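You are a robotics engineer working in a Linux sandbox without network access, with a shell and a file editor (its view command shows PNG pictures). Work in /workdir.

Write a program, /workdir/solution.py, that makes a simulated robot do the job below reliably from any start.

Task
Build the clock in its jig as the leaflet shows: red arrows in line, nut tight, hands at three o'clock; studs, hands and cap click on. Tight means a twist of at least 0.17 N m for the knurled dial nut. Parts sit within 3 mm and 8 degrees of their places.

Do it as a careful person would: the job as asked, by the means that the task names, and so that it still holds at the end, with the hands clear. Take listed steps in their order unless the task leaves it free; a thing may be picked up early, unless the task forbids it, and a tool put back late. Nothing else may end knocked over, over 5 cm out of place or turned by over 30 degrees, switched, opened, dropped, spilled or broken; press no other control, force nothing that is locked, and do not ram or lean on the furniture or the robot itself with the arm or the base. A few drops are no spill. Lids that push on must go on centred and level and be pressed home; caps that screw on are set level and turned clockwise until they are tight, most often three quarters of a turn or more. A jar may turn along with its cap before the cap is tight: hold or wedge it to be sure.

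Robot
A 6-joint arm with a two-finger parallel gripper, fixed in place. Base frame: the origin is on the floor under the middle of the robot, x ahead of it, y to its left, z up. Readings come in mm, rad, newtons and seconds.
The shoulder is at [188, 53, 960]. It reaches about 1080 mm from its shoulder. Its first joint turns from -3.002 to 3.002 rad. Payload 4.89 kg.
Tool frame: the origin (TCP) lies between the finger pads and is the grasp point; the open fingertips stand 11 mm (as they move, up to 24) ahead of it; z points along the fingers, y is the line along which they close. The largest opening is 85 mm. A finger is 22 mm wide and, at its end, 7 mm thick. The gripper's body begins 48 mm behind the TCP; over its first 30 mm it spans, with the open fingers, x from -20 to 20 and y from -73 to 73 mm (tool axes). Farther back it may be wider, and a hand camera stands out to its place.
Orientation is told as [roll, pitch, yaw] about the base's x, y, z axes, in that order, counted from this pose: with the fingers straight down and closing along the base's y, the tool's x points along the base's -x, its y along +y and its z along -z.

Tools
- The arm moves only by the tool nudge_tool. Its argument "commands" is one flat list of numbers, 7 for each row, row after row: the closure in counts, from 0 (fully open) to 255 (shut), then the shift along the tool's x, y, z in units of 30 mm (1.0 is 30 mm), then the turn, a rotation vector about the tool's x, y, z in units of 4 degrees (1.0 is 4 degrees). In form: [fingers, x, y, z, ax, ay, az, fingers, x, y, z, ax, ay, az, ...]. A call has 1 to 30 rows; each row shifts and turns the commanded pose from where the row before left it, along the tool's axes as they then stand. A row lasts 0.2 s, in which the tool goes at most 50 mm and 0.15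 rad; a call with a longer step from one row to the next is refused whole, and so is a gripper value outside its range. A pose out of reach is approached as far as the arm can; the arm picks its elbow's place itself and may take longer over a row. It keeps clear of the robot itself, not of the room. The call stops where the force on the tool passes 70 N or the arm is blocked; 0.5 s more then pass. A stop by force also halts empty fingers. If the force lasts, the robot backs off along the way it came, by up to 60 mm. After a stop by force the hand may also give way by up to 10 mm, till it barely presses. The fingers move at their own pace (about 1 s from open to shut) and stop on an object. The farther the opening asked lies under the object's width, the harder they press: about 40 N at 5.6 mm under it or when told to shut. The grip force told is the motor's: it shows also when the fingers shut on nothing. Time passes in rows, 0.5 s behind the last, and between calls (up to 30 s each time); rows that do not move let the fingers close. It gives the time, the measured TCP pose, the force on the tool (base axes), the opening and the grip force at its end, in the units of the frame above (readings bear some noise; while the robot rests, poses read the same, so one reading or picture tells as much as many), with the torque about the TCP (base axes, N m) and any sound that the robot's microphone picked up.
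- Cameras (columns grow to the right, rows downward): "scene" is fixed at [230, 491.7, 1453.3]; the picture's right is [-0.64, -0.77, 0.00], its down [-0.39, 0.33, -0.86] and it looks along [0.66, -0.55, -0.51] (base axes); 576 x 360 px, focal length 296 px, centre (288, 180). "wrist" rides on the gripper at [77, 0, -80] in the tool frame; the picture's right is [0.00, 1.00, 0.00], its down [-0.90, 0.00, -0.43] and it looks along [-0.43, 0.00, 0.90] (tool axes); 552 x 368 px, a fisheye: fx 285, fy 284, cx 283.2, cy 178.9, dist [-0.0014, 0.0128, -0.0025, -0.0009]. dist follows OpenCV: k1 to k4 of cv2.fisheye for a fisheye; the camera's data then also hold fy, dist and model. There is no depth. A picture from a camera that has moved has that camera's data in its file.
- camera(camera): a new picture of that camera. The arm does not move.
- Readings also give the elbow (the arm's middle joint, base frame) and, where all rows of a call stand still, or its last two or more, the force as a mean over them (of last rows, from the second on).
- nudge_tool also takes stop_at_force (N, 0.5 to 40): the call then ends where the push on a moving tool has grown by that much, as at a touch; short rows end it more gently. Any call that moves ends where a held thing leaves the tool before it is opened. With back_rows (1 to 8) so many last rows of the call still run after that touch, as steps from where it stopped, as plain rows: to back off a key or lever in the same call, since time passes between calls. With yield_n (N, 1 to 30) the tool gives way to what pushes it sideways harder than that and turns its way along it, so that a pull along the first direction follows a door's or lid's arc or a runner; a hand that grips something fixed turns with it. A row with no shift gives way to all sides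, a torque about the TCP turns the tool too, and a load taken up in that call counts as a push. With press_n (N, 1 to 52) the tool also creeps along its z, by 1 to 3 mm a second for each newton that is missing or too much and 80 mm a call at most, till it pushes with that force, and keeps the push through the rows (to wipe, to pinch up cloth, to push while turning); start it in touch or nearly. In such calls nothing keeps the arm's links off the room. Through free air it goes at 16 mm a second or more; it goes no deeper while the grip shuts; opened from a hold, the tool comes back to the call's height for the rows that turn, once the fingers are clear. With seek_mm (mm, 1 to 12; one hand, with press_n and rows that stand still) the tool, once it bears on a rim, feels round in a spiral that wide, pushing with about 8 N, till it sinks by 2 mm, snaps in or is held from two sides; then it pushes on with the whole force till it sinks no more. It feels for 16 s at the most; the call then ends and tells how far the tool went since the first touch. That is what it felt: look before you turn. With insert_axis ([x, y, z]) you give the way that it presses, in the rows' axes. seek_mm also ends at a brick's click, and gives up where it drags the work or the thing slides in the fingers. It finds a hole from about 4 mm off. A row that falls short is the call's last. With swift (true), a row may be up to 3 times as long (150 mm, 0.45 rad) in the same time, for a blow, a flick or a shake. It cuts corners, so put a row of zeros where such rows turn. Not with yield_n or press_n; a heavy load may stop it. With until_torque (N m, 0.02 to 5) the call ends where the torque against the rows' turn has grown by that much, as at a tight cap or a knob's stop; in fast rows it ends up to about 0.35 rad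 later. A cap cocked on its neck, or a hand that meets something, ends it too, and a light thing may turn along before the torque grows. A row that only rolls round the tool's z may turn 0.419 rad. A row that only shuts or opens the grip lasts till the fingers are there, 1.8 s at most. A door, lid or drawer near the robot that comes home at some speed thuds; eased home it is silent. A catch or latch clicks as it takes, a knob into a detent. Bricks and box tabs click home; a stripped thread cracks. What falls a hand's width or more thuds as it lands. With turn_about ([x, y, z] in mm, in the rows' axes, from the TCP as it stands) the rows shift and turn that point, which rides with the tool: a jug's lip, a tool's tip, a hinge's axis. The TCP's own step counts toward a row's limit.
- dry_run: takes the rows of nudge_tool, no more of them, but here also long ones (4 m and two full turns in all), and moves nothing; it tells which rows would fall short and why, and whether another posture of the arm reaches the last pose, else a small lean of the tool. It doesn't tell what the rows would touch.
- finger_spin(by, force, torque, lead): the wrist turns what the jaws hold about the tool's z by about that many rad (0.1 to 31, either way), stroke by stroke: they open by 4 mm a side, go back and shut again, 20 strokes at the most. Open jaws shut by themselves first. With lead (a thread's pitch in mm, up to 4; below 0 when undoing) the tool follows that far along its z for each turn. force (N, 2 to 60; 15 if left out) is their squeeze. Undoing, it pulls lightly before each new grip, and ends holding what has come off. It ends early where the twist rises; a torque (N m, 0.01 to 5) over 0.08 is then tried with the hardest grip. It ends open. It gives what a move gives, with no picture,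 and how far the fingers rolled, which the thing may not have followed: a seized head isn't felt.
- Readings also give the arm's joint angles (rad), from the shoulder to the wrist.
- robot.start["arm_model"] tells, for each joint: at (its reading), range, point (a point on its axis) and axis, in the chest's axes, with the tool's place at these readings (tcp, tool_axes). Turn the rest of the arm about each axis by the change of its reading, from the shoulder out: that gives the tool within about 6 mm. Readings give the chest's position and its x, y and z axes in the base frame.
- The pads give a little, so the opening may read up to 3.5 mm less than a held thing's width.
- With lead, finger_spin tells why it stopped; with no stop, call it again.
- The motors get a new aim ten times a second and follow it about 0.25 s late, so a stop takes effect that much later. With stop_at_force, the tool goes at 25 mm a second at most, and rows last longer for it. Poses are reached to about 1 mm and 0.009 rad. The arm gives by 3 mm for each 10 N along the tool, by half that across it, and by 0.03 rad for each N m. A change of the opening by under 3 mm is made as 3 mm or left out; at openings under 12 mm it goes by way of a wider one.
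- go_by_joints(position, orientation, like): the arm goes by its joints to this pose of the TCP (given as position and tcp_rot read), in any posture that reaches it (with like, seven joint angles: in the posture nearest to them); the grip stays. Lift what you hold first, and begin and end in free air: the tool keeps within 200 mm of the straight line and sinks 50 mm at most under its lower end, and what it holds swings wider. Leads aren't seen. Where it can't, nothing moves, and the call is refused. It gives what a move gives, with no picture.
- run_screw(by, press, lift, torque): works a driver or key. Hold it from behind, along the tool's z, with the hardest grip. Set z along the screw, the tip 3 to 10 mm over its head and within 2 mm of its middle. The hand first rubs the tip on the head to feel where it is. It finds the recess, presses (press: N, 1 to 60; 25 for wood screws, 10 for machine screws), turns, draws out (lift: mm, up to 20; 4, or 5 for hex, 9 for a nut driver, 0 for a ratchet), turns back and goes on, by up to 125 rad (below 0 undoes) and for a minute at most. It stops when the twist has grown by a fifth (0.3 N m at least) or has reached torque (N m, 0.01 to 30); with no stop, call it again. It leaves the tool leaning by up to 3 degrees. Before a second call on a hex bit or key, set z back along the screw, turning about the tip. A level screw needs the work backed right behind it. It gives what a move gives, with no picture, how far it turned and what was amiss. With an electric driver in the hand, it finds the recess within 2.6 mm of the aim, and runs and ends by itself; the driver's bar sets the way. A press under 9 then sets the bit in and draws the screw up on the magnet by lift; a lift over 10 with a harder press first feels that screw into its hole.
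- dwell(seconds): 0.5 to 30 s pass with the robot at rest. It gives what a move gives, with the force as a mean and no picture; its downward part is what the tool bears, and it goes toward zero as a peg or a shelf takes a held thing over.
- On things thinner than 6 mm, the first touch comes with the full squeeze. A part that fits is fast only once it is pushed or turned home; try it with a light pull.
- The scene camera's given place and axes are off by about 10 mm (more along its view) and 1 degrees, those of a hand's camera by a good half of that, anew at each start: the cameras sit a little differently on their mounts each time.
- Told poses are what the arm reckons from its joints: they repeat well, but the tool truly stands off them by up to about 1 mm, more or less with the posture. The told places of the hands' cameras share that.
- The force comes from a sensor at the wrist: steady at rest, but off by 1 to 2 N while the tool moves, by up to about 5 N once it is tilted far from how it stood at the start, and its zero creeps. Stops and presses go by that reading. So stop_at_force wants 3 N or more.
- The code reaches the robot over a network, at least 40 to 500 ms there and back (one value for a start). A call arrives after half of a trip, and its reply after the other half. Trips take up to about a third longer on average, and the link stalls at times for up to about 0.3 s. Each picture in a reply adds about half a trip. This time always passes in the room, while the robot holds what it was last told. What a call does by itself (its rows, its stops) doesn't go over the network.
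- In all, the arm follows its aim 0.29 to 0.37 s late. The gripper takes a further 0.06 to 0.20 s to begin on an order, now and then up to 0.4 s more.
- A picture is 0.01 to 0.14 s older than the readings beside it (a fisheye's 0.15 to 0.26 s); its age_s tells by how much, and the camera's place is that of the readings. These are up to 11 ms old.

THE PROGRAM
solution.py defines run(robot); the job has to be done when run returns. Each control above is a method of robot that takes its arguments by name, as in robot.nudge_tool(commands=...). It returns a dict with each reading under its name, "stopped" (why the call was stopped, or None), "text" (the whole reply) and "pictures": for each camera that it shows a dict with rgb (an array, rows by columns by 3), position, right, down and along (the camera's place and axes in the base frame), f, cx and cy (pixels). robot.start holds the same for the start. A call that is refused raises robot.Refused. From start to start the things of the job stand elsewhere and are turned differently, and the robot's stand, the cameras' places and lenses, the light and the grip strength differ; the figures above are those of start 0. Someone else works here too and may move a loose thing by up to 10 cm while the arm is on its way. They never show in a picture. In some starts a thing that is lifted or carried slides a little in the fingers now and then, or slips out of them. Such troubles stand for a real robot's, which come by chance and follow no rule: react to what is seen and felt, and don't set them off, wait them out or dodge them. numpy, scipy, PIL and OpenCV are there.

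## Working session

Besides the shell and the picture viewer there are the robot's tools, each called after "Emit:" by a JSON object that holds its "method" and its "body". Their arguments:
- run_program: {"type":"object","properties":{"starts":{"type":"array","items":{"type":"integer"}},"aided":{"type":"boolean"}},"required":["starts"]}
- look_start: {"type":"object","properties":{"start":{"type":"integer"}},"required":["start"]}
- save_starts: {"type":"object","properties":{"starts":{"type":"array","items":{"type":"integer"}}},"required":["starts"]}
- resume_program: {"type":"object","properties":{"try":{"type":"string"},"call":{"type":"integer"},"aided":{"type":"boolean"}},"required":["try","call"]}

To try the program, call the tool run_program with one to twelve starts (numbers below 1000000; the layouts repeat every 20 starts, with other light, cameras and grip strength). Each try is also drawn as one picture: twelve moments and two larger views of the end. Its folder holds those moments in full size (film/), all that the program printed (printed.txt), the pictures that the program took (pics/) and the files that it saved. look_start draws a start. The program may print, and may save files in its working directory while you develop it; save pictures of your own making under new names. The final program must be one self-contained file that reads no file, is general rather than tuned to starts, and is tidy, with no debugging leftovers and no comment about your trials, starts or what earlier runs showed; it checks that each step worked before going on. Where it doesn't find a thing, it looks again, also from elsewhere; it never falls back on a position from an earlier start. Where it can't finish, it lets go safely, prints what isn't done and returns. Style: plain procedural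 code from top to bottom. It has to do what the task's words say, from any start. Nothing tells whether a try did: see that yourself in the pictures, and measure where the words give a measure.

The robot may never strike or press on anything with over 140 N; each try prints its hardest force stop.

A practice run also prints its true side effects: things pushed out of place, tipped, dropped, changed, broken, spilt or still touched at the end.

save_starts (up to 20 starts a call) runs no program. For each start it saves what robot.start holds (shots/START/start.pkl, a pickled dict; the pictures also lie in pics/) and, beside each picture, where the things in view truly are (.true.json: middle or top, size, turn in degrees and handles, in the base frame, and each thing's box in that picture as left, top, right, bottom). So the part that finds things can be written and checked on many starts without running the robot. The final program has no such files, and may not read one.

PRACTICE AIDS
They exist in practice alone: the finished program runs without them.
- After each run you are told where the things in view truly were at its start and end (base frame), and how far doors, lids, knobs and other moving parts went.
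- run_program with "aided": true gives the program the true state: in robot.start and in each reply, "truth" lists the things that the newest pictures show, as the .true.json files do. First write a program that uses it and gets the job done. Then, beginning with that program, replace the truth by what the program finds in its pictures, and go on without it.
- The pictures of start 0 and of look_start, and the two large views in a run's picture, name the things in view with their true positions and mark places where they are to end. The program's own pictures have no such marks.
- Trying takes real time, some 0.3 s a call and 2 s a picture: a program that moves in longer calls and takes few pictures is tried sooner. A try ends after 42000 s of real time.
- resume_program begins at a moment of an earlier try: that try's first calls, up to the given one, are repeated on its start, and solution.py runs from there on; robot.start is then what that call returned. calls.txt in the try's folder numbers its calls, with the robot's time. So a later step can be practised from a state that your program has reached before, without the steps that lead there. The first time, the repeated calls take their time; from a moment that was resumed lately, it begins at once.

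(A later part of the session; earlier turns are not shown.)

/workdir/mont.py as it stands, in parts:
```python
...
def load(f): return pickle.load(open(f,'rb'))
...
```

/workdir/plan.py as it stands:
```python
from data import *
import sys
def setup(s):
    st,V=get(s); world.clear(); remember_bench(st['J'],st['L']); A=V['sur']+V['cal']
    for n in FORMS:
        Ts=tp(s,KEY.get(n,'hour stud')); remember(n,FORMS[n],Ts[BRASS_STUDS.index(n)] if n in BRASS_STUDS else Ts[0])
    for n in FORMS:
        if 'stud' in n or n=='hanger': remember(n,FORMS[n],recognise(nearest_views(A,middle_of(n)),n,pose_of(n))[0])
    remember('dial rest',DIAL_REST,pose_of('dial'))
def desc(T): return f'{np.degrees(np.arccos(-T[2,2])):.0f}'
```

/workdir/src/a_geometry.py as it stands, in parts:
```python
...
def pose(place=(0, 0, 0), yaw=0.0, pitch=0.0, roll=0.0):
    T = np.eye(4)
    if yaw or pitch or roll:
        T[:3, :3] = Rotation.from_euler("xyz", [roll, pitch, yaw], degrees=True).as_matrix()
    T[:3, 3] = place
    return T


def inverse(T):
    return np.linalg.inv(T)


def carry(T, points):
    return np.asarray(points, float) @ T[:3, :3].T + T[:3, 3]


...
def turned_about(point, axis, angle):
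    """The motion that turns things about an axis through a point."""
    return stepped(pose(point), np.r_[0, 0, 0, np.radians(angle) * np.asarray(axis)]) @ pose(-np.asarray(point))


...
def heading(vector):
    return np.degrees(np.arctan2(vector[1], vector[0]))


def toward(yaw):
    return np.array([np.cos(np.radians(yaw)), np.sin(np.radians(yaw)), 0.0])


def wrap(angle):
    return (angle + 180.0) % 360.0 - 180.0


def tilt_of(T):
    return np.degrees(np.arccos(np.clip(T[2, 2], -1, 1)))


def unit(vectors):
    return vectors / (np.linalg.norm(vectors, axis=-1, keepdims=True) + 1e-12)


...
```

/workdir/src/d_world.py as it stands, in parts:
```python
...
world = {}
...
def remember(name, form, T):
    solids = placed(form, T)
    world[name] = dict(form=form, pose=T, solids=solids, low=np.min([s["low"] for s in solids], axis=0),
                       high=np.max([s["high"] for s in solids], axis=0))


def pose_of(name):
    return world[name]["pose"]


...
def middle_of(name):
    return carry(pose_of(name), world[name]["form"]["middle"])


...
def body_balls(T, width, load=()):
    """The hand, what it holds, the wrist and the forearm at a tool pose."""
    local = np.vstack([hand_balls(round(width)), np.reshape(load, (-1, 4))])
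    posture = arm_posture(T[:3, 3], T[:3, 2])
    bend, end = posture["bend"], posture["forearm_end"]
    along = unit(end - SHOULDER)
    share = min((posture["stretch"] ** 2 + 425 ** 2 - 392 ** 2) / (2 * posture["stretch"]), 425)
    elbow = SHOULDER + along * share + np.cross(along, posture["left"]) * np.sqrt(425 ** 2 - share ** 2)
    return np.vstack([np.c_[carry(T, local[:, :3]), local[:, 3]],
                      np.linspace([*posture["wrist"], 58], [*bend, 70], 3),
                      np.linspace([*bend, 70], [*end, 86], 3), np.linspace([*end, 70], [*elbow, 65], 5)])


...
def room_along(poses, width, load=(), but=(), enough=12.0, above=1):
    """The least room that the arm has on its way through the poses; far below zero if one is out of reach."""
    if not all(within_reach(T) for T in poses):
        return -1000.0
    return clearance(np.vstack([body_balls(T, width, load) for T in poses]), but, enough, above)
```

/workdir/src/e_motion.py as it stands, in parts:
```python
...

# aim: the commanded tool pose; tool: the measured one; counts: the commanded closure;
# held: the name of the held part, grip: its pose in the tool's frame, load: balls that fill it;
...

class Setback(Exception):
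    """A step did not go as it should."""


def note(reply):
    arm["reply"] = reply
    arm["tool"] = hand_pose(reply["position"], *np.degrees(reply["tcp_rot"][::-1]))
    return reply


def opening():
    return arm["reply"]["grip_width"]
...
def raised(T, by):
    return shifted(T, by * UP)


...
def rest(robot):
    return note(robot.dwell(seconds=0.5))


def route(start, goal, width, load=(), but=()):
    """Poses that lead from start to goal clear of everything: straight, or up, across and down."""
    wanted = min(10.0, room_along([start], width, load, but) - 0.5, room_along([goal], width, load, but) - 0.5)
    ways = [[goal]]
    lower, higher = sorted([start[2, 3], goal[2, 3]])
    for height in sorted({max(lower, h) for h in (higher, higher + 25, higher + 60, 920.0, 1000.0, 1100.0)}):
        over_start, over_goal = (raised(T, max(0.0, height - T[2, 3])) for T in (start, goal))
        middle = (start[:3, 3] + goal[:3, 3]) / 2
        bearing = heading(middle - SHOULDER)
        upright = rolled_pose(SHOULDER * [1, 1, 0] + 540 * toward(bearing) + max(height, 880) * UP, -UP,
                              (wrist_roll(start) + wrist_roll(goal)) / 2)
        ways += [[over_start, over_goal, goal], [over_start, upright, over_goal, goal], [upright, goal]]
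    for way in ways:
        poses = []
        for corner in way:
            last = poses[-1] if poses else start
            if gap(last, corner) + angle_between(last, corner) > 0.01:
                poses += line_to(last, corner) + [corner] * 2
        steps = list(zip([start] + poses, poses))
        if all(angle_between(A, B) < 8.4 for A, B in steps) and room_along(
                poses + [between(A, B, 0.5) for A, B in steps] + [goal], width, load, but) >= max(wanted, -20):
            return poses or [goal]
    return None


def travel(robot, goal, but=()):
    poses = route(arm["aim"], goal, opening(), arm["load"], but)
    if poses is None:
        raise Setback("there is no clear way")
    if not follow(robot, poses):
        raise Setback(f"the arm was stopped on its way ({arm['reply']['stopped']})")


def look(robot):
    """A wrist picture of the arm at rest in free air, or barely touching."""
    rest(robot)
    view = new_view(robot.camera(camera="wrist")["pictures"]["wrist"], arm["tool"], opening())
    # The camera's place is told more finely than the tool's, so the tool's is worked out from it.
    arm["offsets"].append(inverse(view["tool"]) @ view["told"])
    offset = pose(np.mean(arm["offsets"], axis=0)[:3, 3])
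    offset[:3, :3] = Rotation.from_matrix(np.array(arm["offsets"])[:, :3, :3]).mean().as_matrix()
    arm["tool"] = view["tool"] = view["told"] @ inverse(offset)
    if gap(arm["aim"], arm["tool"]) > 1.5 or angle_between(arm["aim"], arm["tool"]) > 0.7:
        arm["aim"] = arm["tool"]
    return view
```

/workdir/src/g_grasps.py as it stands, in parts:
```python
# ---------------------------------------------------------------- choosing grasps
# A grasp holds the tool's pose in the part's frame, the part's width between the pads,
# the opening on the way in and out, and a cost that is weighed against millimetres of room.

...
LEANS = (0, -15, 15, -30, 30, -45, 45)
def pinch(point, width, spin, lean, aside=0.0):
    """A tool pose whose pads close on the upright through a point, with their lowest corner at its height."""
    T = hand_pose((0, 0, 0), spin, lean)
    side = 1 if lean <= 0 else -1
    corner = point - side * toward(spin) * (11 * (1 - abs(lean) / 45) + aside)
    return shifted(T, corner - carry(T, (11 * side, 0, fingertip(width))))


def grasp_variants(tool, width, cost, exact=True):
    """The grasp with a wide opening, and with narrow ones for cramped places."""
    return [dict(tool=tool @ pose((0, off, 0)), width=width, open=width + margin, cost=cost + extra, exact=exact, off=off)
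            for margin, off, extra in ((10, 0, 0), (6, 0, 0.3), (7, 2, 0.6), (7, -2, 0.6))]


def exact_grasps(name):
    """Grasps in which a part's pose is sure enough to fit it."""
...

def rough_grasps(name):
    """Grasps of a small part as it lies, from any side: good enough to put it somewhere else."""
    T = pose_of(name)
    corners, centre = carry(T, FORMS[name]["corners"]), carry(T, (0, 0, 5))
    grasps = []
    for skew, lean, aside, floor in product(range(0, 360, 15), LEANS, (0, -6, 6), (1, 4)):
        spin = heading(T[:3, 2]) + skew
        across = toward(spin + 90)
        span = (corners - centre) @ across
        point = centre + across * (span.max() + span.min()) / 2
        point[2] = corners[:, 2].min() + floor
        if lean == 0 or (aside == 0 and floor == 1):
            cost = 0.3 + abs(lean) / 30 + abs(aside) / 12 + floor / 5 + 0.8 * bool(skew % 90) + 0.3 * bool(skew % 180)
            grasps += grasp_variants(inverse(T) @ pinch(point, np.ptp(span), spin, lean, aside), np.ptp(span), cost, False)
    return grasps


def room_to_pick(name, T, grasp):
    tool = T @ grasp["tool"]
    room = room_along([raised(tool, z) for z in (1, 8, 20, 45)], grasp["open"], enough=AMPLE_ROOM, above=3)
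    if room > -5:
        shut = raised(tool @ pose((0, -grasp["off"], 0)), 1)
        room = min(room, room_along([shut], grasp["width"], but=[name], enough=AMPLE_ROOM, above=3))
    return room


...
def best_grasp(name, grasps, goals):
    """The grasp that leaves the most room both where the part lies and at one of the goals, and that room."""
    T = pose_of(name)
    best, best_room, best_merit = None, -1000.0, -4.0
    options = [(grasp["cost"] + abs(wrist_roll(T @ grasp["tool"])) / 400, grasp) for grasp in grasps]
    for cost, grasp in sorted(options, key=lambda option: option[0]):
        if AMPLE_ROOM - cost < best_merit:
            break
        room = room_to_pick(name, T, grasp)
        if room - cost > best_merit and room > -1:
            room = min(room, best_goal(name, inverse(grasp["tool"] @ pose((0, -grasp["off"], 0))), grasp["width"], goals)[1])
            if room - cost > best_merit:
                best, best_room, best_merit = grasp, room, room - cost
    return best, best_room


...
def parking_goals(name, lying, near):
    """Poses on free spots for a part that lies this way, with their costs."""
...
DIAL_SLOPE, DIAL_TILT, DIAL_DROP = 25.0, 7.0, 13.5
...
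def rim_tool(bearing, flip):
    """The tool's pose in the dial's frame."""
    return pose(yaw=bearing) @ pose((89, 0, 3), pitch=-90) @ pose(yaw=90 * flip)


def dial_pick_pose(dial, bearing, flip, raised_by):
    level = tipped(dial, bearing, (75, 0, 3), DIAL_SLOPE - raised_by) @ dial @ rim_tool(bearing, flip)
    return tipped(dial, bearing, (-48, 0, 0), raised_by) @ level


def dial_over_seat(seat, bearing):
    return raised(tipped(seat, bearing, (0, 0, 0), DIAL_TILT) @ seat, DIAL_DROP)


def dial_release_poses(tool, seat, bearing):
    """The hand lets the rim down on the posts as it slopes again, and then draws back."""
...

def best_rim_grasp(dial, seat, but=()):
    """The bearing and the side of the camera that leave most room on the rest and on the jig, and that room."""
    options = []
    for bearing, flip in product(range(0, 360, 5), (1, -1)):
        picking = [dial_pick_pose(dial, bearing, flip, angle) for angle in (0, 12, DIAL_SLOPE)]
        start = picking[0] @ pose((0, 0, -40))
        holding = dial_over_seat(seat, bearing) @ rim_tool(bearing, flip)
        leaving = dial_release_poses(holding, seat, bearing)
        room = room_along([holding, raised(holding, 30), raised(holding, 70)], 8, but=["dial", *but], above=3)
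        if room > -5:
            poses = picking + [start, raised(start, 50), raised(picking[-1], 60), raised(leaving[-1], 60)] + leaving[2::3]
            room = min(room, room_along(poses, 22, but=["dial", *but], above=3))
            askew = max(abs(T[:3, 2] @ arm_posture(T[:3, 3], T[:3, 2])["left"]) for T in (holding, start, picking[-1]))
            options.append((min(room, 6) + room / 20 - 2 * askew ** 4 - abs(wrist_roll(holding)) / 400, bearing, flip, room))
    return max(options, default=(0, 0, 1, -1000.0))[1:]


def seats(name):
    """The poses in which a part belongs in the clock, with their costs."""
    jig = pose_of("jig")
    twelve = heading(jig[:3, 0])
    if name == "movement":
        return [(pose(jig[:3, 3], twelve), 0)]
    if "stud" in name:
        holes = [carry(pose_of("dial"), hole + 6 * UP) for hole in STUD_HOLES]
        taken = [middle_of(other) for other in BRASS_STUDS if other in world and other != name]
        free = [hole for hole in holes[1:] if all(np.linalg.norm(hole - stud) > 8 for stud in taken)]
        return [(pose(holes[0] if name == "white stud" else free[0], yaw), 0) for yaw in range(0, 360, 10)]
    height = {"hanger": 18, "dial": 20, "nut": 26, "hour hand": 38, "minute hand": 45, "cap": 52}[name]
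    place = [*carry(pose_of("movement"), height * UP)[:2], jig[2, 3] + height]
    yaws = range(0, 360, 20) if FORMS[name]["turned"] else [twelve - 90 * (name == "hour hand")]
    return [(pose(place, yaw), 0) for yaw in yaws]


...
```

```bash
cd /workdir && python - <<'E'
import pickle
d=pickle.load(open('shots/0/start.pkl','rb'))
print([k for k in d]); 
m=d['arm_model']
for k,v in m.items():
    if k=='joints':
        for j in v: print(j)
    else: print(k,v)
E
grep -m3 "joint angles" -r runs/013_start50/calls.txt | cut -c1-200; head -c 600 runs/013_start50/calls.txt
```

```text
['stopped', 'text', 'time', 'position', 'tcp_rot', 'ft_force', 'torque', 'grip_width', 'finger_force', 'joint angles', 'elbow', 'chest position', 'chest axes', 'pictures', 'arm_model']
at [-1.1788, -0.01047, 0.0, 1.78704, 1.77709, 1.57167, -1.18072]
range [[-2.96706, 2.96706], [-1.65806, 1.95477], [0.0, 0.0], [0.03491, 2.86234], [-1.15192, 4.76475], [-2.96706, 2.96706], [-3.05433, 3.05433]]
point [[60.0, 0.0, 0.0], [187.5, 52.7, 0.0], [187.5, 52.7, 0.0], [64.8, 6.8, 425.0], [211.4, -347.9, 344.9], [328.7, -299.3, 344.9], [366.9, -391.8, 244.9]]
axis [[0.0, 0.0, 1.0], [0.9242, 0.382, 0.0], [0.0, 0.0, 0.0], [0.9242, 0.382, 0.0], [-0.9242, -0.382, 0.0], [-0.382, 0.9242, -0.0005], [-0.0006, -0.0007, -1.0]]
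slides [False, False, False, False, False, False, False]
tcp [366.8, -391.9, 102.9]
tool_axes [[-1.0, -0.0018, 0.0006], [-0.0018, 1.0, -0.0007], [-0.0006, -0.0007, -1.0]]
1 2.6 s nudge_tool
2 3.7 s dwell
3 3.8 s camera
4 6.7 s nudge_tool
5 7.8 s dwell
6 7.9 s camera
7 12.9 s nudge_tool
8 14.0 s dwell
9 14.1 s camera
10 17.2 s nudge_tool
11 18.3 s dwell
12 18.4 s camera
13 21.4 s nudge_tool
14 22.5 s dwell
15 22.6 s camera
16 27.5 s nudge_tool
17 28.6 s dwell
18 28.7 s camera
19 31.7 s nudge_tool
20 32.8 s dwell
21 32.9 s camera
22 35.4 s nudge_tool
23 37.3 s nudge_tool
24 38.4 s dwell
25 38.5 s camera
26 41.8 s nudge_tool
27 42.9 s dwell
28 43.0 s camera
29 46.5 s nudge_tool
30 48.0 s nudge_tool
31 49.5 s nudge_tool
32 50.5 s dwell
33 52.0 s nudge_tool
34 53.1 
```

```bash
cd /workdir && cat > src/d_arm.py <<'E'
# ---------------------------------------------------------------- the arm's build

SHOULDER = np.array([60.0, 0.0, 960.0])
UPPER_ARM, FOREARM, SIDE_OFFSET, WRIST_LINK, HAND_LENGTH = 425.0, 392.0, 134.0, 100.0, 242.0

# aim: the commanded tool pose; tool: the measured one; counts: the commanded closure;
# wrist: 1, or -1 while the wrist is folded over, which lets the hand come in low and pointing outward;
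# held: the name of the held part; grip: its pose in the tool's frame; load: balls that fill it;
# offsets: the camera's told places in the tool's frame.
arm = dict(aim=None, tool=None, counts=0.0, reply=None, wrist=1, held=None, grip=None, load=(), offsets=[])


def cross(a, b):
    return np.array([a[1] * b[2] - a[2] * b[1], a[2] * b[0] - a[0] * b[2], a[0] * b[1] - a[1] * b[0]])


def arm_posture(place, ahead):
    """The arm's build for a TCP place and a finger direction."""
    wrist = place - HAND_LENGTH * ahead
    span = np.linalg.norm((wrist - SHOULDER)[:2])
    swing = heading(wrist - SHOULDER) - np.degrees(np.arcsin(min(1.0, SIDE_OFFSET / span)))
    outward, left = toward(swing), toward(swing + 90)
    link = unit(cross(ahead, left)) * arm["wrist"]
    bend = wrist - WRIST_LINK * link
    forearm_end = bend - SIDE_OFFSET * left
    stretch = np.linalg.norm(forearm_end - SHOULDER)
    along = (forearm_end - SHOULDER) / stretch
    share = min((stretch ** 2 + UPPER_ARM ** 2 - FOREARM ** 2) / (2 * stretch), UPPER_ARM)
    elbow = SHOULDER + along * share + cross(along, left) * np.sqrt(UPPER_ARM ** 2 - share ** 2)
    forearm_dip, link_dip = (heading((v @ outward, -v[2])) for v in (forearm_end - elbow, link))
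    return dict(wrist=wrist, bend=bend, forearm_end=forearm_end, elbow=elbow, link=link, left=left, span=span,
                stretch=stretch, fold=wrap(link_dip - forearm_dip + 10) - 10)


def wrist_roll(T):
    """The last joint's angle at a tool pose."""
    link = arm_posture(T[:3, 3], T[:3, 2])["link"]
    return np.degrees(np.arctan2(link @ T[:3, 1], -link @ T[:3, 0]))


def rolled_pose(place, ahead, roll):
    """The tool pose with this finger direction and this angle of the last joint."""
    link = arm_posture(place, ahead)["link"]
    T = pose(place)
    T[:3, :3] = np.c_[-link, cross(ahead, -link), ahead]
    return T @ pose(yaw=roll)


def within_reach(T):
    posture = arm_posture(T[:3, 3], T[:3, 2])
    return (230 < posture["stretch"] < UPPER_ARM + FOREARM - 12 and posture["span"] > 230 and -175 < posture["fold"] < 148
            and abs(wrist_roll(T)) < 169 and abs(T[:3, 2] @ posture["left"]) < 0.96)
E
python - <<'E'
s=open('src/d_world.py').read()
a=s.index('    bend, end = posture'); b=s.index('    return np.vstack([np.c_[carry(T, local')
s=s[:a]+'    bend, end, elbow = posture["bend"], posture["forearm_end"], posture["elbow"]\n'+s[b:]
open('src/d_world.py','w').write(s)
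s=open('src/e_motion.py').read()
a=s.index('# aim: the'); b=s.index('\nclass Setback')
s=s[:a]+s[b:]
s=s.replace('''    return reply


def opening''','''    arm["wrist"] = 1 if reply["joint angles"][5] > 0 else -1
    return reply


def opening''')
s=s.replace('''        upright = rolled_pose(SHOULDER * [1, 1, 0] + 540 * toward(bearing) + max(height, 880) * UP, -UP,
                              (wrist_roll(start) + wrist_roll(goal)) / 2)
''','''        ahead = -UP if arm["wrist"] > 0 else unit(toward(bearing) - UP / 2)
        upright = rolled_pose(SHOULDER * [1, 1, 0] + (540 + 100 * ahead[0]) * toward(bearing) + max(height, 880) * UP, ahead,
                              (wrist_roll(start) + wrist_roll(goal)) / 2)
''')
s=s.replace('''def look(robot):''','''def fold_wrist(robot, side):
    """Bring the wrist to its usual side (1) or fold it over (-1), high up, by way of the fingers pointing left."""
    if arm["wrist"] == side:
        return
    centre = SHOULDER + [420, 0, 140]
    swing = -np.degrees(np.arcsin(SIDE_OFFSET / 420))
    ahead = toward(swing + 90 - 25 * side)
    gate = rolled_pose(centre + HAND_LENGTH * ahead, ahead, 0)
    travel(robot, gate)
    beyond = turned_about(centre, UP, 50 * side) @ gate
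    like = np.array(rest(robot)["joint angles"]) * [1, 1, 1, 1, 1, -1, 1]
    angles = Rotation.from_matrix((beyond @ FINGERS_DOWN)[:3, :3]).as_euler("xyz")
    note(robot.go_by_joints(position=beyond[:3, 3].tolist(), orientation=angles.tolist(), like=like.tolist()))
    arm["aim"] = arm["tool"]
    if arm["wrist"] != side:
        raise Setback("the wrist did not fold")


def look(robot):''')
open('src/e_motion.py','w').write(s)

s=open('src/g_grasps.py').read()
s=s.replace('''# A grasp holds the tool's pose in the part's frame, the part's width between the pads,
# the opening on the way in and out, and a cost that is weighed against millimetres of room.''','''# A grasp holds the tool's pose in the part's frame, the part's pose in the tool's frame once the pads have
# centred it, its width, the opening on the way in, and a cost that is weighed against millimetres of room.''')
s=s.replace('''tool=tool @ pose((0, off, 0)), width=width, open=width + margin, cost=cost + extra, exact=exact, off=off)
''','''tool=tool @ pose((0, off, 0)), grip=inverse(tool), width=width, open=width + margin, cost=cost + extra,
                 exact=exact)
''')
s=s.replace('''        shut = raised(tool @ pose((0, -grasp["off"], 0)), 1)
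        room = min(room, room_along([shut],''','''        room = min(room, room_along([raised(tool, 1)],''')
s=s.replace('''inverse(grasp["tool"] @ pose((0, -grasp["off"], 0)))''','grasp["grip"]')
s=s.replace('''def rough_grasps(name):
    """Grasps of a small part as it lies, from any side: good enough to put it somewhere else."""
    T = pose_of(name)
''','''def skewed_hanger_grasps():
    """Grasps of the hanger as it lies, with a wide opening: the pads turn it straight as they close."""
    T = pose_of("hanger")
    grasps = []
    for spin, lean, x in product((0, 180), (*LEANS, -55, 55), (20, 26)):
        point = carry(T, (x, 0, 0)) - 7 * UP
        tool = pinch(point, 24, heading(T[:3, 0]) + spin, lean)
        grasps += [dict(tool=inverse(T) @ turned_about(point, UP, skew) @ tool, grip=inverse(tool) @ T, width=24,
                        open=34 + 1.1 * abs(skew), cost=1 + abs(lean) / 40 + abs(skew) / 20, exact=False)
                   for skew in (0, -15, 15, -30, 30, -40, 40)]
    return grasps


def rough_grasps(name):
    """Grasps of a part as it lies, from any side: good enough to put it somewhere else."""
    if name == "hanger":
        return skewed_hanger_grasps()
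    if FORMS[name]["size"] > 15 or tilt_of(pose_of(name)) < 45:
        return []
    T = pose_of(name)
''')
a=s.index('def best_rim_grasp'); b=s.index('def seats(')
s=s[:a]+'''def best_rim_grasp(dial, seat, but=()):
    """The wrist's side, the bearing and the camera's side that leave most room on the rest and on the jig, and that room."""
    options, now = [], arm["wrist"]
    for arm["wrist"], bearing, flip in product((1, -1), range(0, 360, 5), (1, -1)):
        holding = dial_over_seat(seat, bearing) @ rim_tool(bearing, flip)
        room = room_along([holding, raised(holding, 30), raised(holding, 70)], 8, but=["dial", *but], above=3)
        if room > -5:
            picking = [dial_pick_pose(dial, bearing, flip, angle) for angle in (0, 12, DIAL_SLOPE)]
            start = picking[0] @ pose((0, 0, -40))
            leaving = dial_release_poses(holding, seat, bearing)
            poses = picking + [start, raised(start, 50), raised(picking[-1], 60), raised(leaving[-1], 60)] + leaving[2::3]
            wide = room_along(poses, 22, but=["dial", *but], above=3)
            askew = max(abs(T[:3, 2] @ arm_posture(T[:3, 3], T[:3, 2])["left"]) for T in (holding, start, picking[-1]))
            merit = min(room, wide) + wide / 10 - 2 * askew ** 4 - abs(wrist_roll(holding)) / 400 + 0.3 * arm["wrist"]
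            options.append((merit, arm["wrist"], bearing, flip, min(room, wide)))
    arm["wrist"] = now
    return max(options, default=(0, 1, 0, 1, -1000.0))[1:]


'''+s[b:]
open('src/g_grasps.py','w').write(s)
E
cat > t3.py <<'E'
from plan import *
for s in range(60,80):
    setup(s); J=pose_of('jig'); remember('movement',MOVEMENT,J); [world.pop(n) for n in list(world) if ('stud' in n and gap(pose_of(n),J)<115)]
    if s==73:
        g,room=best_grasp('hanger',exact_grasps('hanger')+rough_grasps('hanger'),parking_goals('hanger',HANGER['rests'][0],middle_of('hanger'))); print(room,g and (g['cost'],g['open'],eul(pose_of('hanger')@g['tool'])))
    world.pop('hanger')
    print(s,best_rim_grasp(pose_of('dial'),seats('dial')[0][0]),end='; ')
E
python t3.py
```

```text
60 (1, 250, -1, np.float64(3.822243287807737)); 61 (1, 55, 1, np.float64(2.9379617029397878)); 62 (1, 250, -1, np.float64(3.4932488509878112)); 63 (-1, 135, -1, np.float64(3.716924641336618)); 64 (1, 55, 1, np.float64(2.9085798890467913)); 65 (1, 235, -1, np.float64(3.830642432215427)); 66 (-1, 155, -1, np.float64(2.9866634714724114)); 67 (-1, 155, 1, np.float64(4.413027212912425)); 68 (1, 245, -1, np.float64(4.391620590229877)); 69 (-1, 145, -1, np.float64(3.1362497468626316)); 70 (1, 60, 1, np.float64(2.94242041218331)); 71 (-1, 160, 1, np.float64(3.248455713119256)); 72 (-1, 135, -1, np.float64(3.792368927021357)); -1000.0 None
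73 (-1, 155, 1, np.float64(3.5944313823747507)); 74 (1, 50, 1, np.float64(3.259645330511148)); 75 (-1, 130, -1, np.float64(3.4851531092592722)); 76 (-1, 155, -1, np.float64(3.2849772243841926)); 77 (1, 60, 1, np.float64(3.0022146623168737)); 78 (-1, 135, -1, np.float64(3.259425451561242)); 79 (1, 50, 1, np.float64(3.2641291211599537)); 
```

```bash
cd /workdir && ls && wc -l src/*.py && cat src/a_geometry.py
```

```text
__pycache__
cal0.py
data.py
dev.py
dims.py
geo.py
hist.py
lib.py
mont.py
o1.txt
o2.txt
pics
plan.py
runs
shots
solution.py
src
start0
t1.py
t2.py
t3.py
v
  173 src/a_geometry.py
   69 src/b_camera.py
   66 src/b_parts.py
   87 src/c_fitting.py
  139 src/c_search.py
   52 src/d_arm.py
  107 src/d_world.py
  144 src/e_motion.py
  187 src/f_looking.py
  217 src/g_grasps.py
 1241 total
from functools import lru_cache
from itertools import product

import cv2
import numpy as np
from scipy.spatial.transform import Rotation

# ---------------------------------------------------------------- poses
# A pose is a 4 x 4 matrix. Lengths are in mm, angles in degrees.

UP = np.array([0.0, 0.0, 1.0])


def pose(place=(0, 0, 0), yaw=0.0, pitch=0.0, roll=0.0):
    T = np.eye(4)
    if yaw or pitch or roll:
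        T[:3, :3] = Rotation.from_euler("xyz", [roll, pitch, yaw], degrees=True).as_matrix()
    T[:3, 3] = place
    return T


def inverse(T):
    return np.linalg.inv(T)


def carry(T, points):
    return np.asarray(points, float) @ T[:3, :3].T + T[:3, 3]


def shifted(T, by):
    return pose(by) @ T


def stepped(T, step):
    """T moved by three shifts and three turns (rad) along the base axes, about its own origin."""
    out = T.copy()
    out[:3, :3] = cv2.Rodrigues(np.array(step[3:6], float))[0] @ T[:3, :3]
    out[:3, 3] += step[:3]
    return out


def turned_about(point, axis, angle):
    """The motion that turns things about an axis through a point."""
    return stepped(pose(point), np.r_[0, 0, 0, np.radians(angle) * np.asarray(axis)]) @ pose(-np.asarray(point))


def turn_between(A, B):
    """The rotation vector (rad, base axes) that leads from A to B."""
    return Rotation.from_matrix(B[:3, :3] @ A[:3, :3].T).as_rotvec()


def angle_between(A, B):
    return np.degrees(np.linalg.norm(turn_between(A, B)))


def gap(A, B):
    return np.linalg.norm(A[:3, 3] - B[:3, 3])


def heading(vector):
    return np.degrees(np.arctan2(vector[1], vector[0]))


def toward(yaw):
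    return np.array([np.cos(np.radians(yaw)), np.sin(np.radians(yaw)), 0.0])


def wrap(angle):
    return (angle + 180.0) % 360.0 - 180.0


def tilt_of(T):
    return np.degrees(np.arccos(np.clip(T[2, 2], -1, 1)))


def unit(vectors):
    return vectors / (np.linalg.norm(vectors, axis=-1, keepdims=True) + 1e-12)


FINGERS_DOWN = pose(pitch=180)


def hand_pose(place, yaw=0.0, pitch=0.0, roll=0.0):
    """A tool pose. At yaw 0 the camera is on the robot's side; pitch below 0 points the fingers ahead."""
    return pose(place, yaw, pitch, roll) @ FINGERS_DOWN


# ---------------------------------------------------------------- shapes
# A shape is a set of convex solids. It is matched to pictures by its edges.


def solid(outline, low, high, weight=1.0, smooth=False, top=None, paint=0.0, frame=None):
    """An upright prism on an anticlockwise outline. Without height it is a flat mark.

    weight tells how plainly its edges show, paint whether it has the shape's colour (1) or not (-1).
    """
    outline = np.array(outline, float)
    top = outline if top is None else np.array(top, float)
    n = len(outline)
    flat = high == low
    corners = np.vstack([np.c_[outline, np.full(n, low)], np.c_[top, np.full(n, high + 0.01 * flat)]])
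    if frame is not None:
        corners = carry(frame, corners)
    i = np.arange(n)
    j = (i + 1) % n
    sides = unit(np.cross(corners[j] - corners[i], corners[i + n] - corners[i]))
    lid = UP if frame is None else frame[:3, 2]
    normals = np.vstack([sides, -lid, lid])
    offsets = np.sum(normals * corners[np.r_[i, 0, n]], axis=1)
    crease = 1.0 if flat else 0.4
    edges = [np.c_[i + n, j + n, i, np.full(n, n + 1), np.full(n, crease)]]
    if not flat:
        edges.append(np.c_[i, j, i, np.full(n, n), np.full(n, crease)])
        edges.append(np.c_[i, i + n, (i - 1) % n, i, np.full(n, 0.0 if smooth else crease)])
    return dict(corners=corners, normals=normals, offsets=offsets, edges=np.vstack(edges),
                low=corners.min(axis=0), high=corners.max(axis=0), weight=weight, flat=flat, paint=paint)


def circle(radius, x=0.0, y=0.0):
    angles = np.linspace(0, 2 * np.pi, 72 if radius > 30 else 24, endpoint=False)
    return np.c_[x + radius * np.cos(angles), y + radius * np.sin(angles)]


def disc(radius, low, high, x=0.0, y=0.0, top_radius=None, **options):
    top = None if top_radius is None else circle(top_radius, x, y)
    return solid(circle(radius, x, y), low, high, smooth=True, top=top, **options)


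def box(x0, x1, y0, y1, low, high, **options):
    return solid([(x0, y0), (x1, y0), (x1, y1), (x0, y1)], low, high, **options)


def arrow(base, tip, half_width, level, **options):
    return solid([(base, -half_width), (tip, 0), (base, half_width)], level, level, **options)


def hidden(solids, points, eye):
    """Which points lie in or behind one of the solids, seen from the eye."""
    out = np.zeros(len(points), bool)
    low, high = np.vstack([points, eye]).min(axis=0), np.vstack([points, eye]).max(axis=0)
    for s in solids:
        if s["flat"] or (s["low"] > high).any() or (s["high"] < low).any():
            continue
        start = points @ s["normals"].T - s["offsets"] + 0.05
        slope = (eye - points) @ s["normals"].T
        cross = -start / np.where(np.abs(slope) < 1e-9, 1e-9, slope)
        enter = np.where(slope < 0, cross, 0).max(axis=1).clip(0)
        leave = np.where(slope >= 0, cross, 1).min(axis=1)
        out |= enter < leave
    return out


def edge_points(solids, eye, spacing):
    """Points on the edges that the eye sees, with their directions and weights, in the shape's frame."""
    found = []
    for s in solids:
        if s["weight"] == 0:
            continue
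        a, b, one, other = s["edges"][:, :4].astype(int).T
        front = s["normals"] @ eye > s["offsets"]
        weight = np.where(front[one] != front[other], 1.0, s["edges"][:, 4] * front[one]) * s["weight"]
        if s["flat"]:
            weight = np.full(len(a), s["weight"] * front[-1])
        span = s["corners"][b] - s["corners"][a]
        length = np.linalg.norm(span, axis=1)
        count = np.where(weight > 0, np.ceil(length / spacing), 0).astype(int)
        edge = np.repeat(np.arange(len(a)), count)
        share = (np.arange(len(edge)) - np.repeat(np.cumsum(count) - count, count) + 0.5) / count[edge]
        points = s["corners"][a[edge]] + span[edge] * share[:, None]
        found.append(np.c_[points, unit(span[edge]), weight[edge] * length[edge] / count[edge]])
    found = np.vstack(found)
    found = found[~hidden(solids, found[:, :3], eye)]
    return found[:, :3], found[:, 3:6], found[:, 6]
```

```bash
cd /workdir && cat src/b_camera.py src/b_parts.py
```

```text
# ---------------------------------------------------------------- the wrist camera

# How the camera truly sits against its told place: three shifts and three turns.
mount = np.zeros(6)


def new_view(picture, tool, opening):
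    left, _, right = np.linalg.svd(np.array([picture["right"], picture["down"], picture["along"]], float).T)
    told = np.eye(4)
    told[:3, :3] = left @ right
    told[:3, 3] = picture["position"]
    rgb = np.asarray(picture["rgb"], np.uint8)
    return dict(rgb=rgb, smooth=cv2.GaussianBlur(rgb.astype(np.float32), (0, 0), 0.6), told=told, tool=tool, opening=opening,
                focal=np.array([picture["f"], picture["fy"]]), dist=np.array(picture["dist"]),
                centre=np.array([picture["cx"], picture["cy"]]))


def camera_pose(view, error=None):
    return view["told"] @ stepped(np.eye(4), mount if error is None else error)


def eye_of(view):
    return camera_pose(view)[:3, 3]


def project(view, points, error=None):
    q = carry(inverse(camera_pose(view, error)), points)
    off_axis = np.hypot(q[..., 0], q[..., 1]) + 1e-9
    angle = np.arctan2(off_axis, q[..., 2])
    bent = angle * np.polyval(np.r_[view["dist"][::-1], 1], np.minimum(angle, 1.6) ** 2)
    return q[..., :2] * (bent / off_axis)[..., None] * view["focal"] + view["centre"]


def sample(image, pixels):
    pixels = pixels.astype(np.float32)
    return cv2.remap(image, pixels[..., 0], pixels[..., 1], cv2.INTER_LINEAR, borderMode=cv2.BORDER_REPLICATE)


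@lru_cache(maxsize=64)
def gripper_solids(opening, margin=0.0):
    """The fingers, their links and the body, in the tool's frame."""
    half, tip = opening / 2, fingertip(opening)
    parts = []
    for side in (0, 180):
        # Outlines are given in the tool's y and z and are drawn out along its x.
        frame = pose(yaw=side) @ pose(yaw=90, roll=90)
        pad = [(half, tip + margin), (half, tip - 38), (half + 8 + margin, tip - 38),
               (half + 8 + margin, tip + margin)]
        back = [(half + 6, tip - 6), (half + 6, tip - 40), (half + 24 + margin, tip - 40), (half + 9 + margin, tip - 6)]
        links = [(half, tip - 36), (4, -85), (70, -95), (max(66, half + 34), tip - 58), (half + 24, tip - 36)]
        parts += [solid(pad, -11 - margin, 11 + margin, frame=frame), solid(back, -9 - margin, 9 + margin, frame=frame),
                  solid(links, -20 - margin, 20 + margin, frame=frame)]
    return parts + [box(-24, 24, -40, 40, -90, -46)]


def fingertip(opening):
    """How far the fingertips stand ahead of the TCP."""
    return 11 + np.sqrt(57.5 ** 2 - (opening / 2 - 5.6) ** 2) - 44.1


def in_sight(view, points, margin=1.5):
    """Which points lie inside the picture and not behind the gripper."""
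    pixels = project(view, points)
    rows, columns = view["rgb"].shape[:2]
    inside = (pixels > 3).all(axis=1) & (pixels < [columns - 4, rows - 4]).all(axis=1)
    inside &= np.linalg.norm(pixels - view["centre"], axis=1) < 300
    to_tool = inverse(view["tool"])
    return inside & ~hidden(gripper_solids(view["opening"], margin), carry(to_tool, points),
                            carry(to_tool, eye_of(view)))
# ---------------------------------------------------------------- the things of the job

TABLE = 740.0
PLATE = 748.0


def shape(solids, spacing=1.0, shading=0.5, paint="red", rests=(), turn=360, turned=False):
    """rests: how it lies on the ground; turn: the step of yaw in a search; turned: it is alike all round its z."""
    corners = np.vstack([part["corners"] for part in solids])
    middle = (corners.min(axis=0) + corners.max(axis=0)) / 2
    rests = [shifted(T, -carry(T, middle) * [1, 1, 0] - carry(T, corners)[:, 2].min() * UP) for T in rests]
    return dict(solids=solids, spacing=spacing, shading=shading, paint=paint, rests=rests, turn=turn, turned=turned,
                middle=middle, corners=corners, size=np.linalg.norm((corners - middle)[:, :2], axis=1).max())


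UPRIGHT, ON_ITS_SIDE, UPSIDE_DOWN = pose(), pose(pitch=90), pose(roll=180)


def clock_hand(hole, half_width, length, paint):
    blade = [(5.5, -half_width), (length - 8, -half_width), (length, 0), (length - 8, half_width), (5.5, half_width)]
    solids = [disc(6.6, 0, 7, paint=1), disc(hole, 7, 7), solid(blade, 5.6, 7, paint=1)]
    return shape(solids, 0.7, 0.15, paint, [pose(pitch=np.degrees(5.6 / (length - 6.6))), UPSIDE_DOWN], 6)


# The jig's and the board's origins lie on their tops; x points to twelve o'clock.
JIG = shape([box(-87.5, 125.5, -87.5, 87.5, -8, 0), arrow(98, 122, 14, 0.3, weight=2, paint=1),
             *[disc(3.8, 0.4, 0.4, x, y, weight=2) for x in (-76, 76) for y in (-76, 76)],
             *[disc(8, 0, 20, *70 * toward(a)[:2], weight=0.5) for a in (0, 90, 180, 270)],
             *[box(*corners, 0, 9, weight=0.3) for corners in [
                 (-37.5, -29.5, -37.5, 37.5), (-29.5, 29.5, 29.5, 37.5), (-29.5, 29.5, -37.5, -29.5),
                 (29.5, 37.5, 14, 37.5), (29.5, 37.5, -37.5, -14)]]], 2.0, 0.5, "red", [UPRIGHT])
BOARD = shape([box(-72, 52, -125, 75, -8, 0, paint=1), box(-15, 25, 41, 59, 0, 18, weight=0.5),
               *[disc(6, 0, 8, -50, y, weight=0.5) for y in (-85, -40, 5, 50)],
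               *[disc(3, 8, 8, -50, y) for y in (-85, -40, 5, 50)],
               box(-8, 8, -31, -23, 0, 14, weight=0), box(13, 21, -103, -87, 0, 14, weight=0)],
              2.0, 0.5, "wood", [UPRIGHT], 5)
MOVEMENT = shape([box(-27.6, 27.6, -27.6, 27.6, 0, 18), arrow(14, 26.2, 8.2, 18.2, weight=2, paint=1),
                  box(-25.1, -13.9, -22.1, 22.1, 18.2, 18.2), disc(4.85, 18, 38), disc(3.65, 38, 45),
                  disc(2.45, 45, 52), disc(1.5, 52, 57)], 0.7, 0.5, "red", [UPRIGHT], 10)
# The hanger's origin is the underside of its big hole; x points to its tail.
HANGER = shape([solid([(-12, -7.5), (-7.5, -12), (30.5, -12), (30.5, 12), (-7.5, 12), (-12, 7.5)], 0, 1.5),
                box(29, 30.5, -12, 12, -17, 0),
                solid([(29, -12), (44, -12), (52, -4), (52, 4), (44, 12), (29, 12)], -17, -15.5),
                disc(5.1, 1.5, 1.5), disc(2.8, -15.5, -15.5, x=43)], 1.0, 1.0, "red", [pose(pitch=-22.5)], 10)
STUD_HOLES = [70 * toward(a) for a in (0, -90, 180, 90)]
DIAL = shape([disc(85, 0, 6, paint=1), arrow(44.5, 56.3, 6.2, 6.3, weight=2), disc(5.15, 6, 6),
              *[disc(3.3, 6, 6, *hole[:2]) for hole in STUD_HOLES]], 1.5, 0.3, "blue", [UPRIGHT])
DIAL_REST = shape([disc(48, -28, 0)])
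NUT = shape([disc(11.85, 0, 9, paint=1), disc(5.1, 9, 9, weight=0.5)], 0.7, 0.3, "brass", [UPRIGHT], turned=True)
# A stud's origin is the underside of its head.
STUD = shape([disc(6.9, 0, 9.6, paint=1), disc(6.9, 9.6, 12, top_radius=3.9, paint=1), disc(2.8, -5.6, 0, paint=1)],
             0.7, 0.3, "brass", [ON_ITS_SIDE], 30, turned=True)
CAP = shape([disc(6.45, 0, 8.3, paint=1), disc(6.45, 8.3, 10.8, top_radius=5.1, paint=1)],
            0.7, 0.3, "red", [UPRIGHT], turned=True)
# The leaflet's origin is the middle of its foot; it leans back along x.
LEAFLET = shape([solid([(0, 0), (3, 0), (127, 265), (124, 265)], -210, 210, frame=pose(roll=90)),
                 solid([(2, 0), (193, 0), (126, 265)], -210, 210, weight=0, frame=pose(roll=90))], 4.0, 0.6)
LEAFLET_FOOT = shape([box(0, 15, -210, 210, 0, 0, paint=1)], 4.0, 0.6, "white")
# The table with the partition behind it and the wall beside it, from the jig's origin.
ROOM = shape([box(-232, 600, -800, 660, -60, -8), box(460, 600, -800, 900, -8, 600), box(-900, 600, -900, -700, -8, 900)])

# The loose things, in the order in which they are searched for.
BRASS_STUDS = ["brass stud A", "brass stud B", "brass stud C"]
FORMS = {"board": BOARD, "dial": DIAL, "movement": MOVEMENT, "hour hand": clock_hand(3.7, 3.6, 44.5, "yellow"),
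         "minute hand": clock_hand(2.6, 3.0, 60.5, "orange"), "nut": NUT, "cap": CAP,
         **{name: STUD for name in BRASS_STUDS}, "white stud": dict(STUD, paint="white"), "hanger": HANGER}
```

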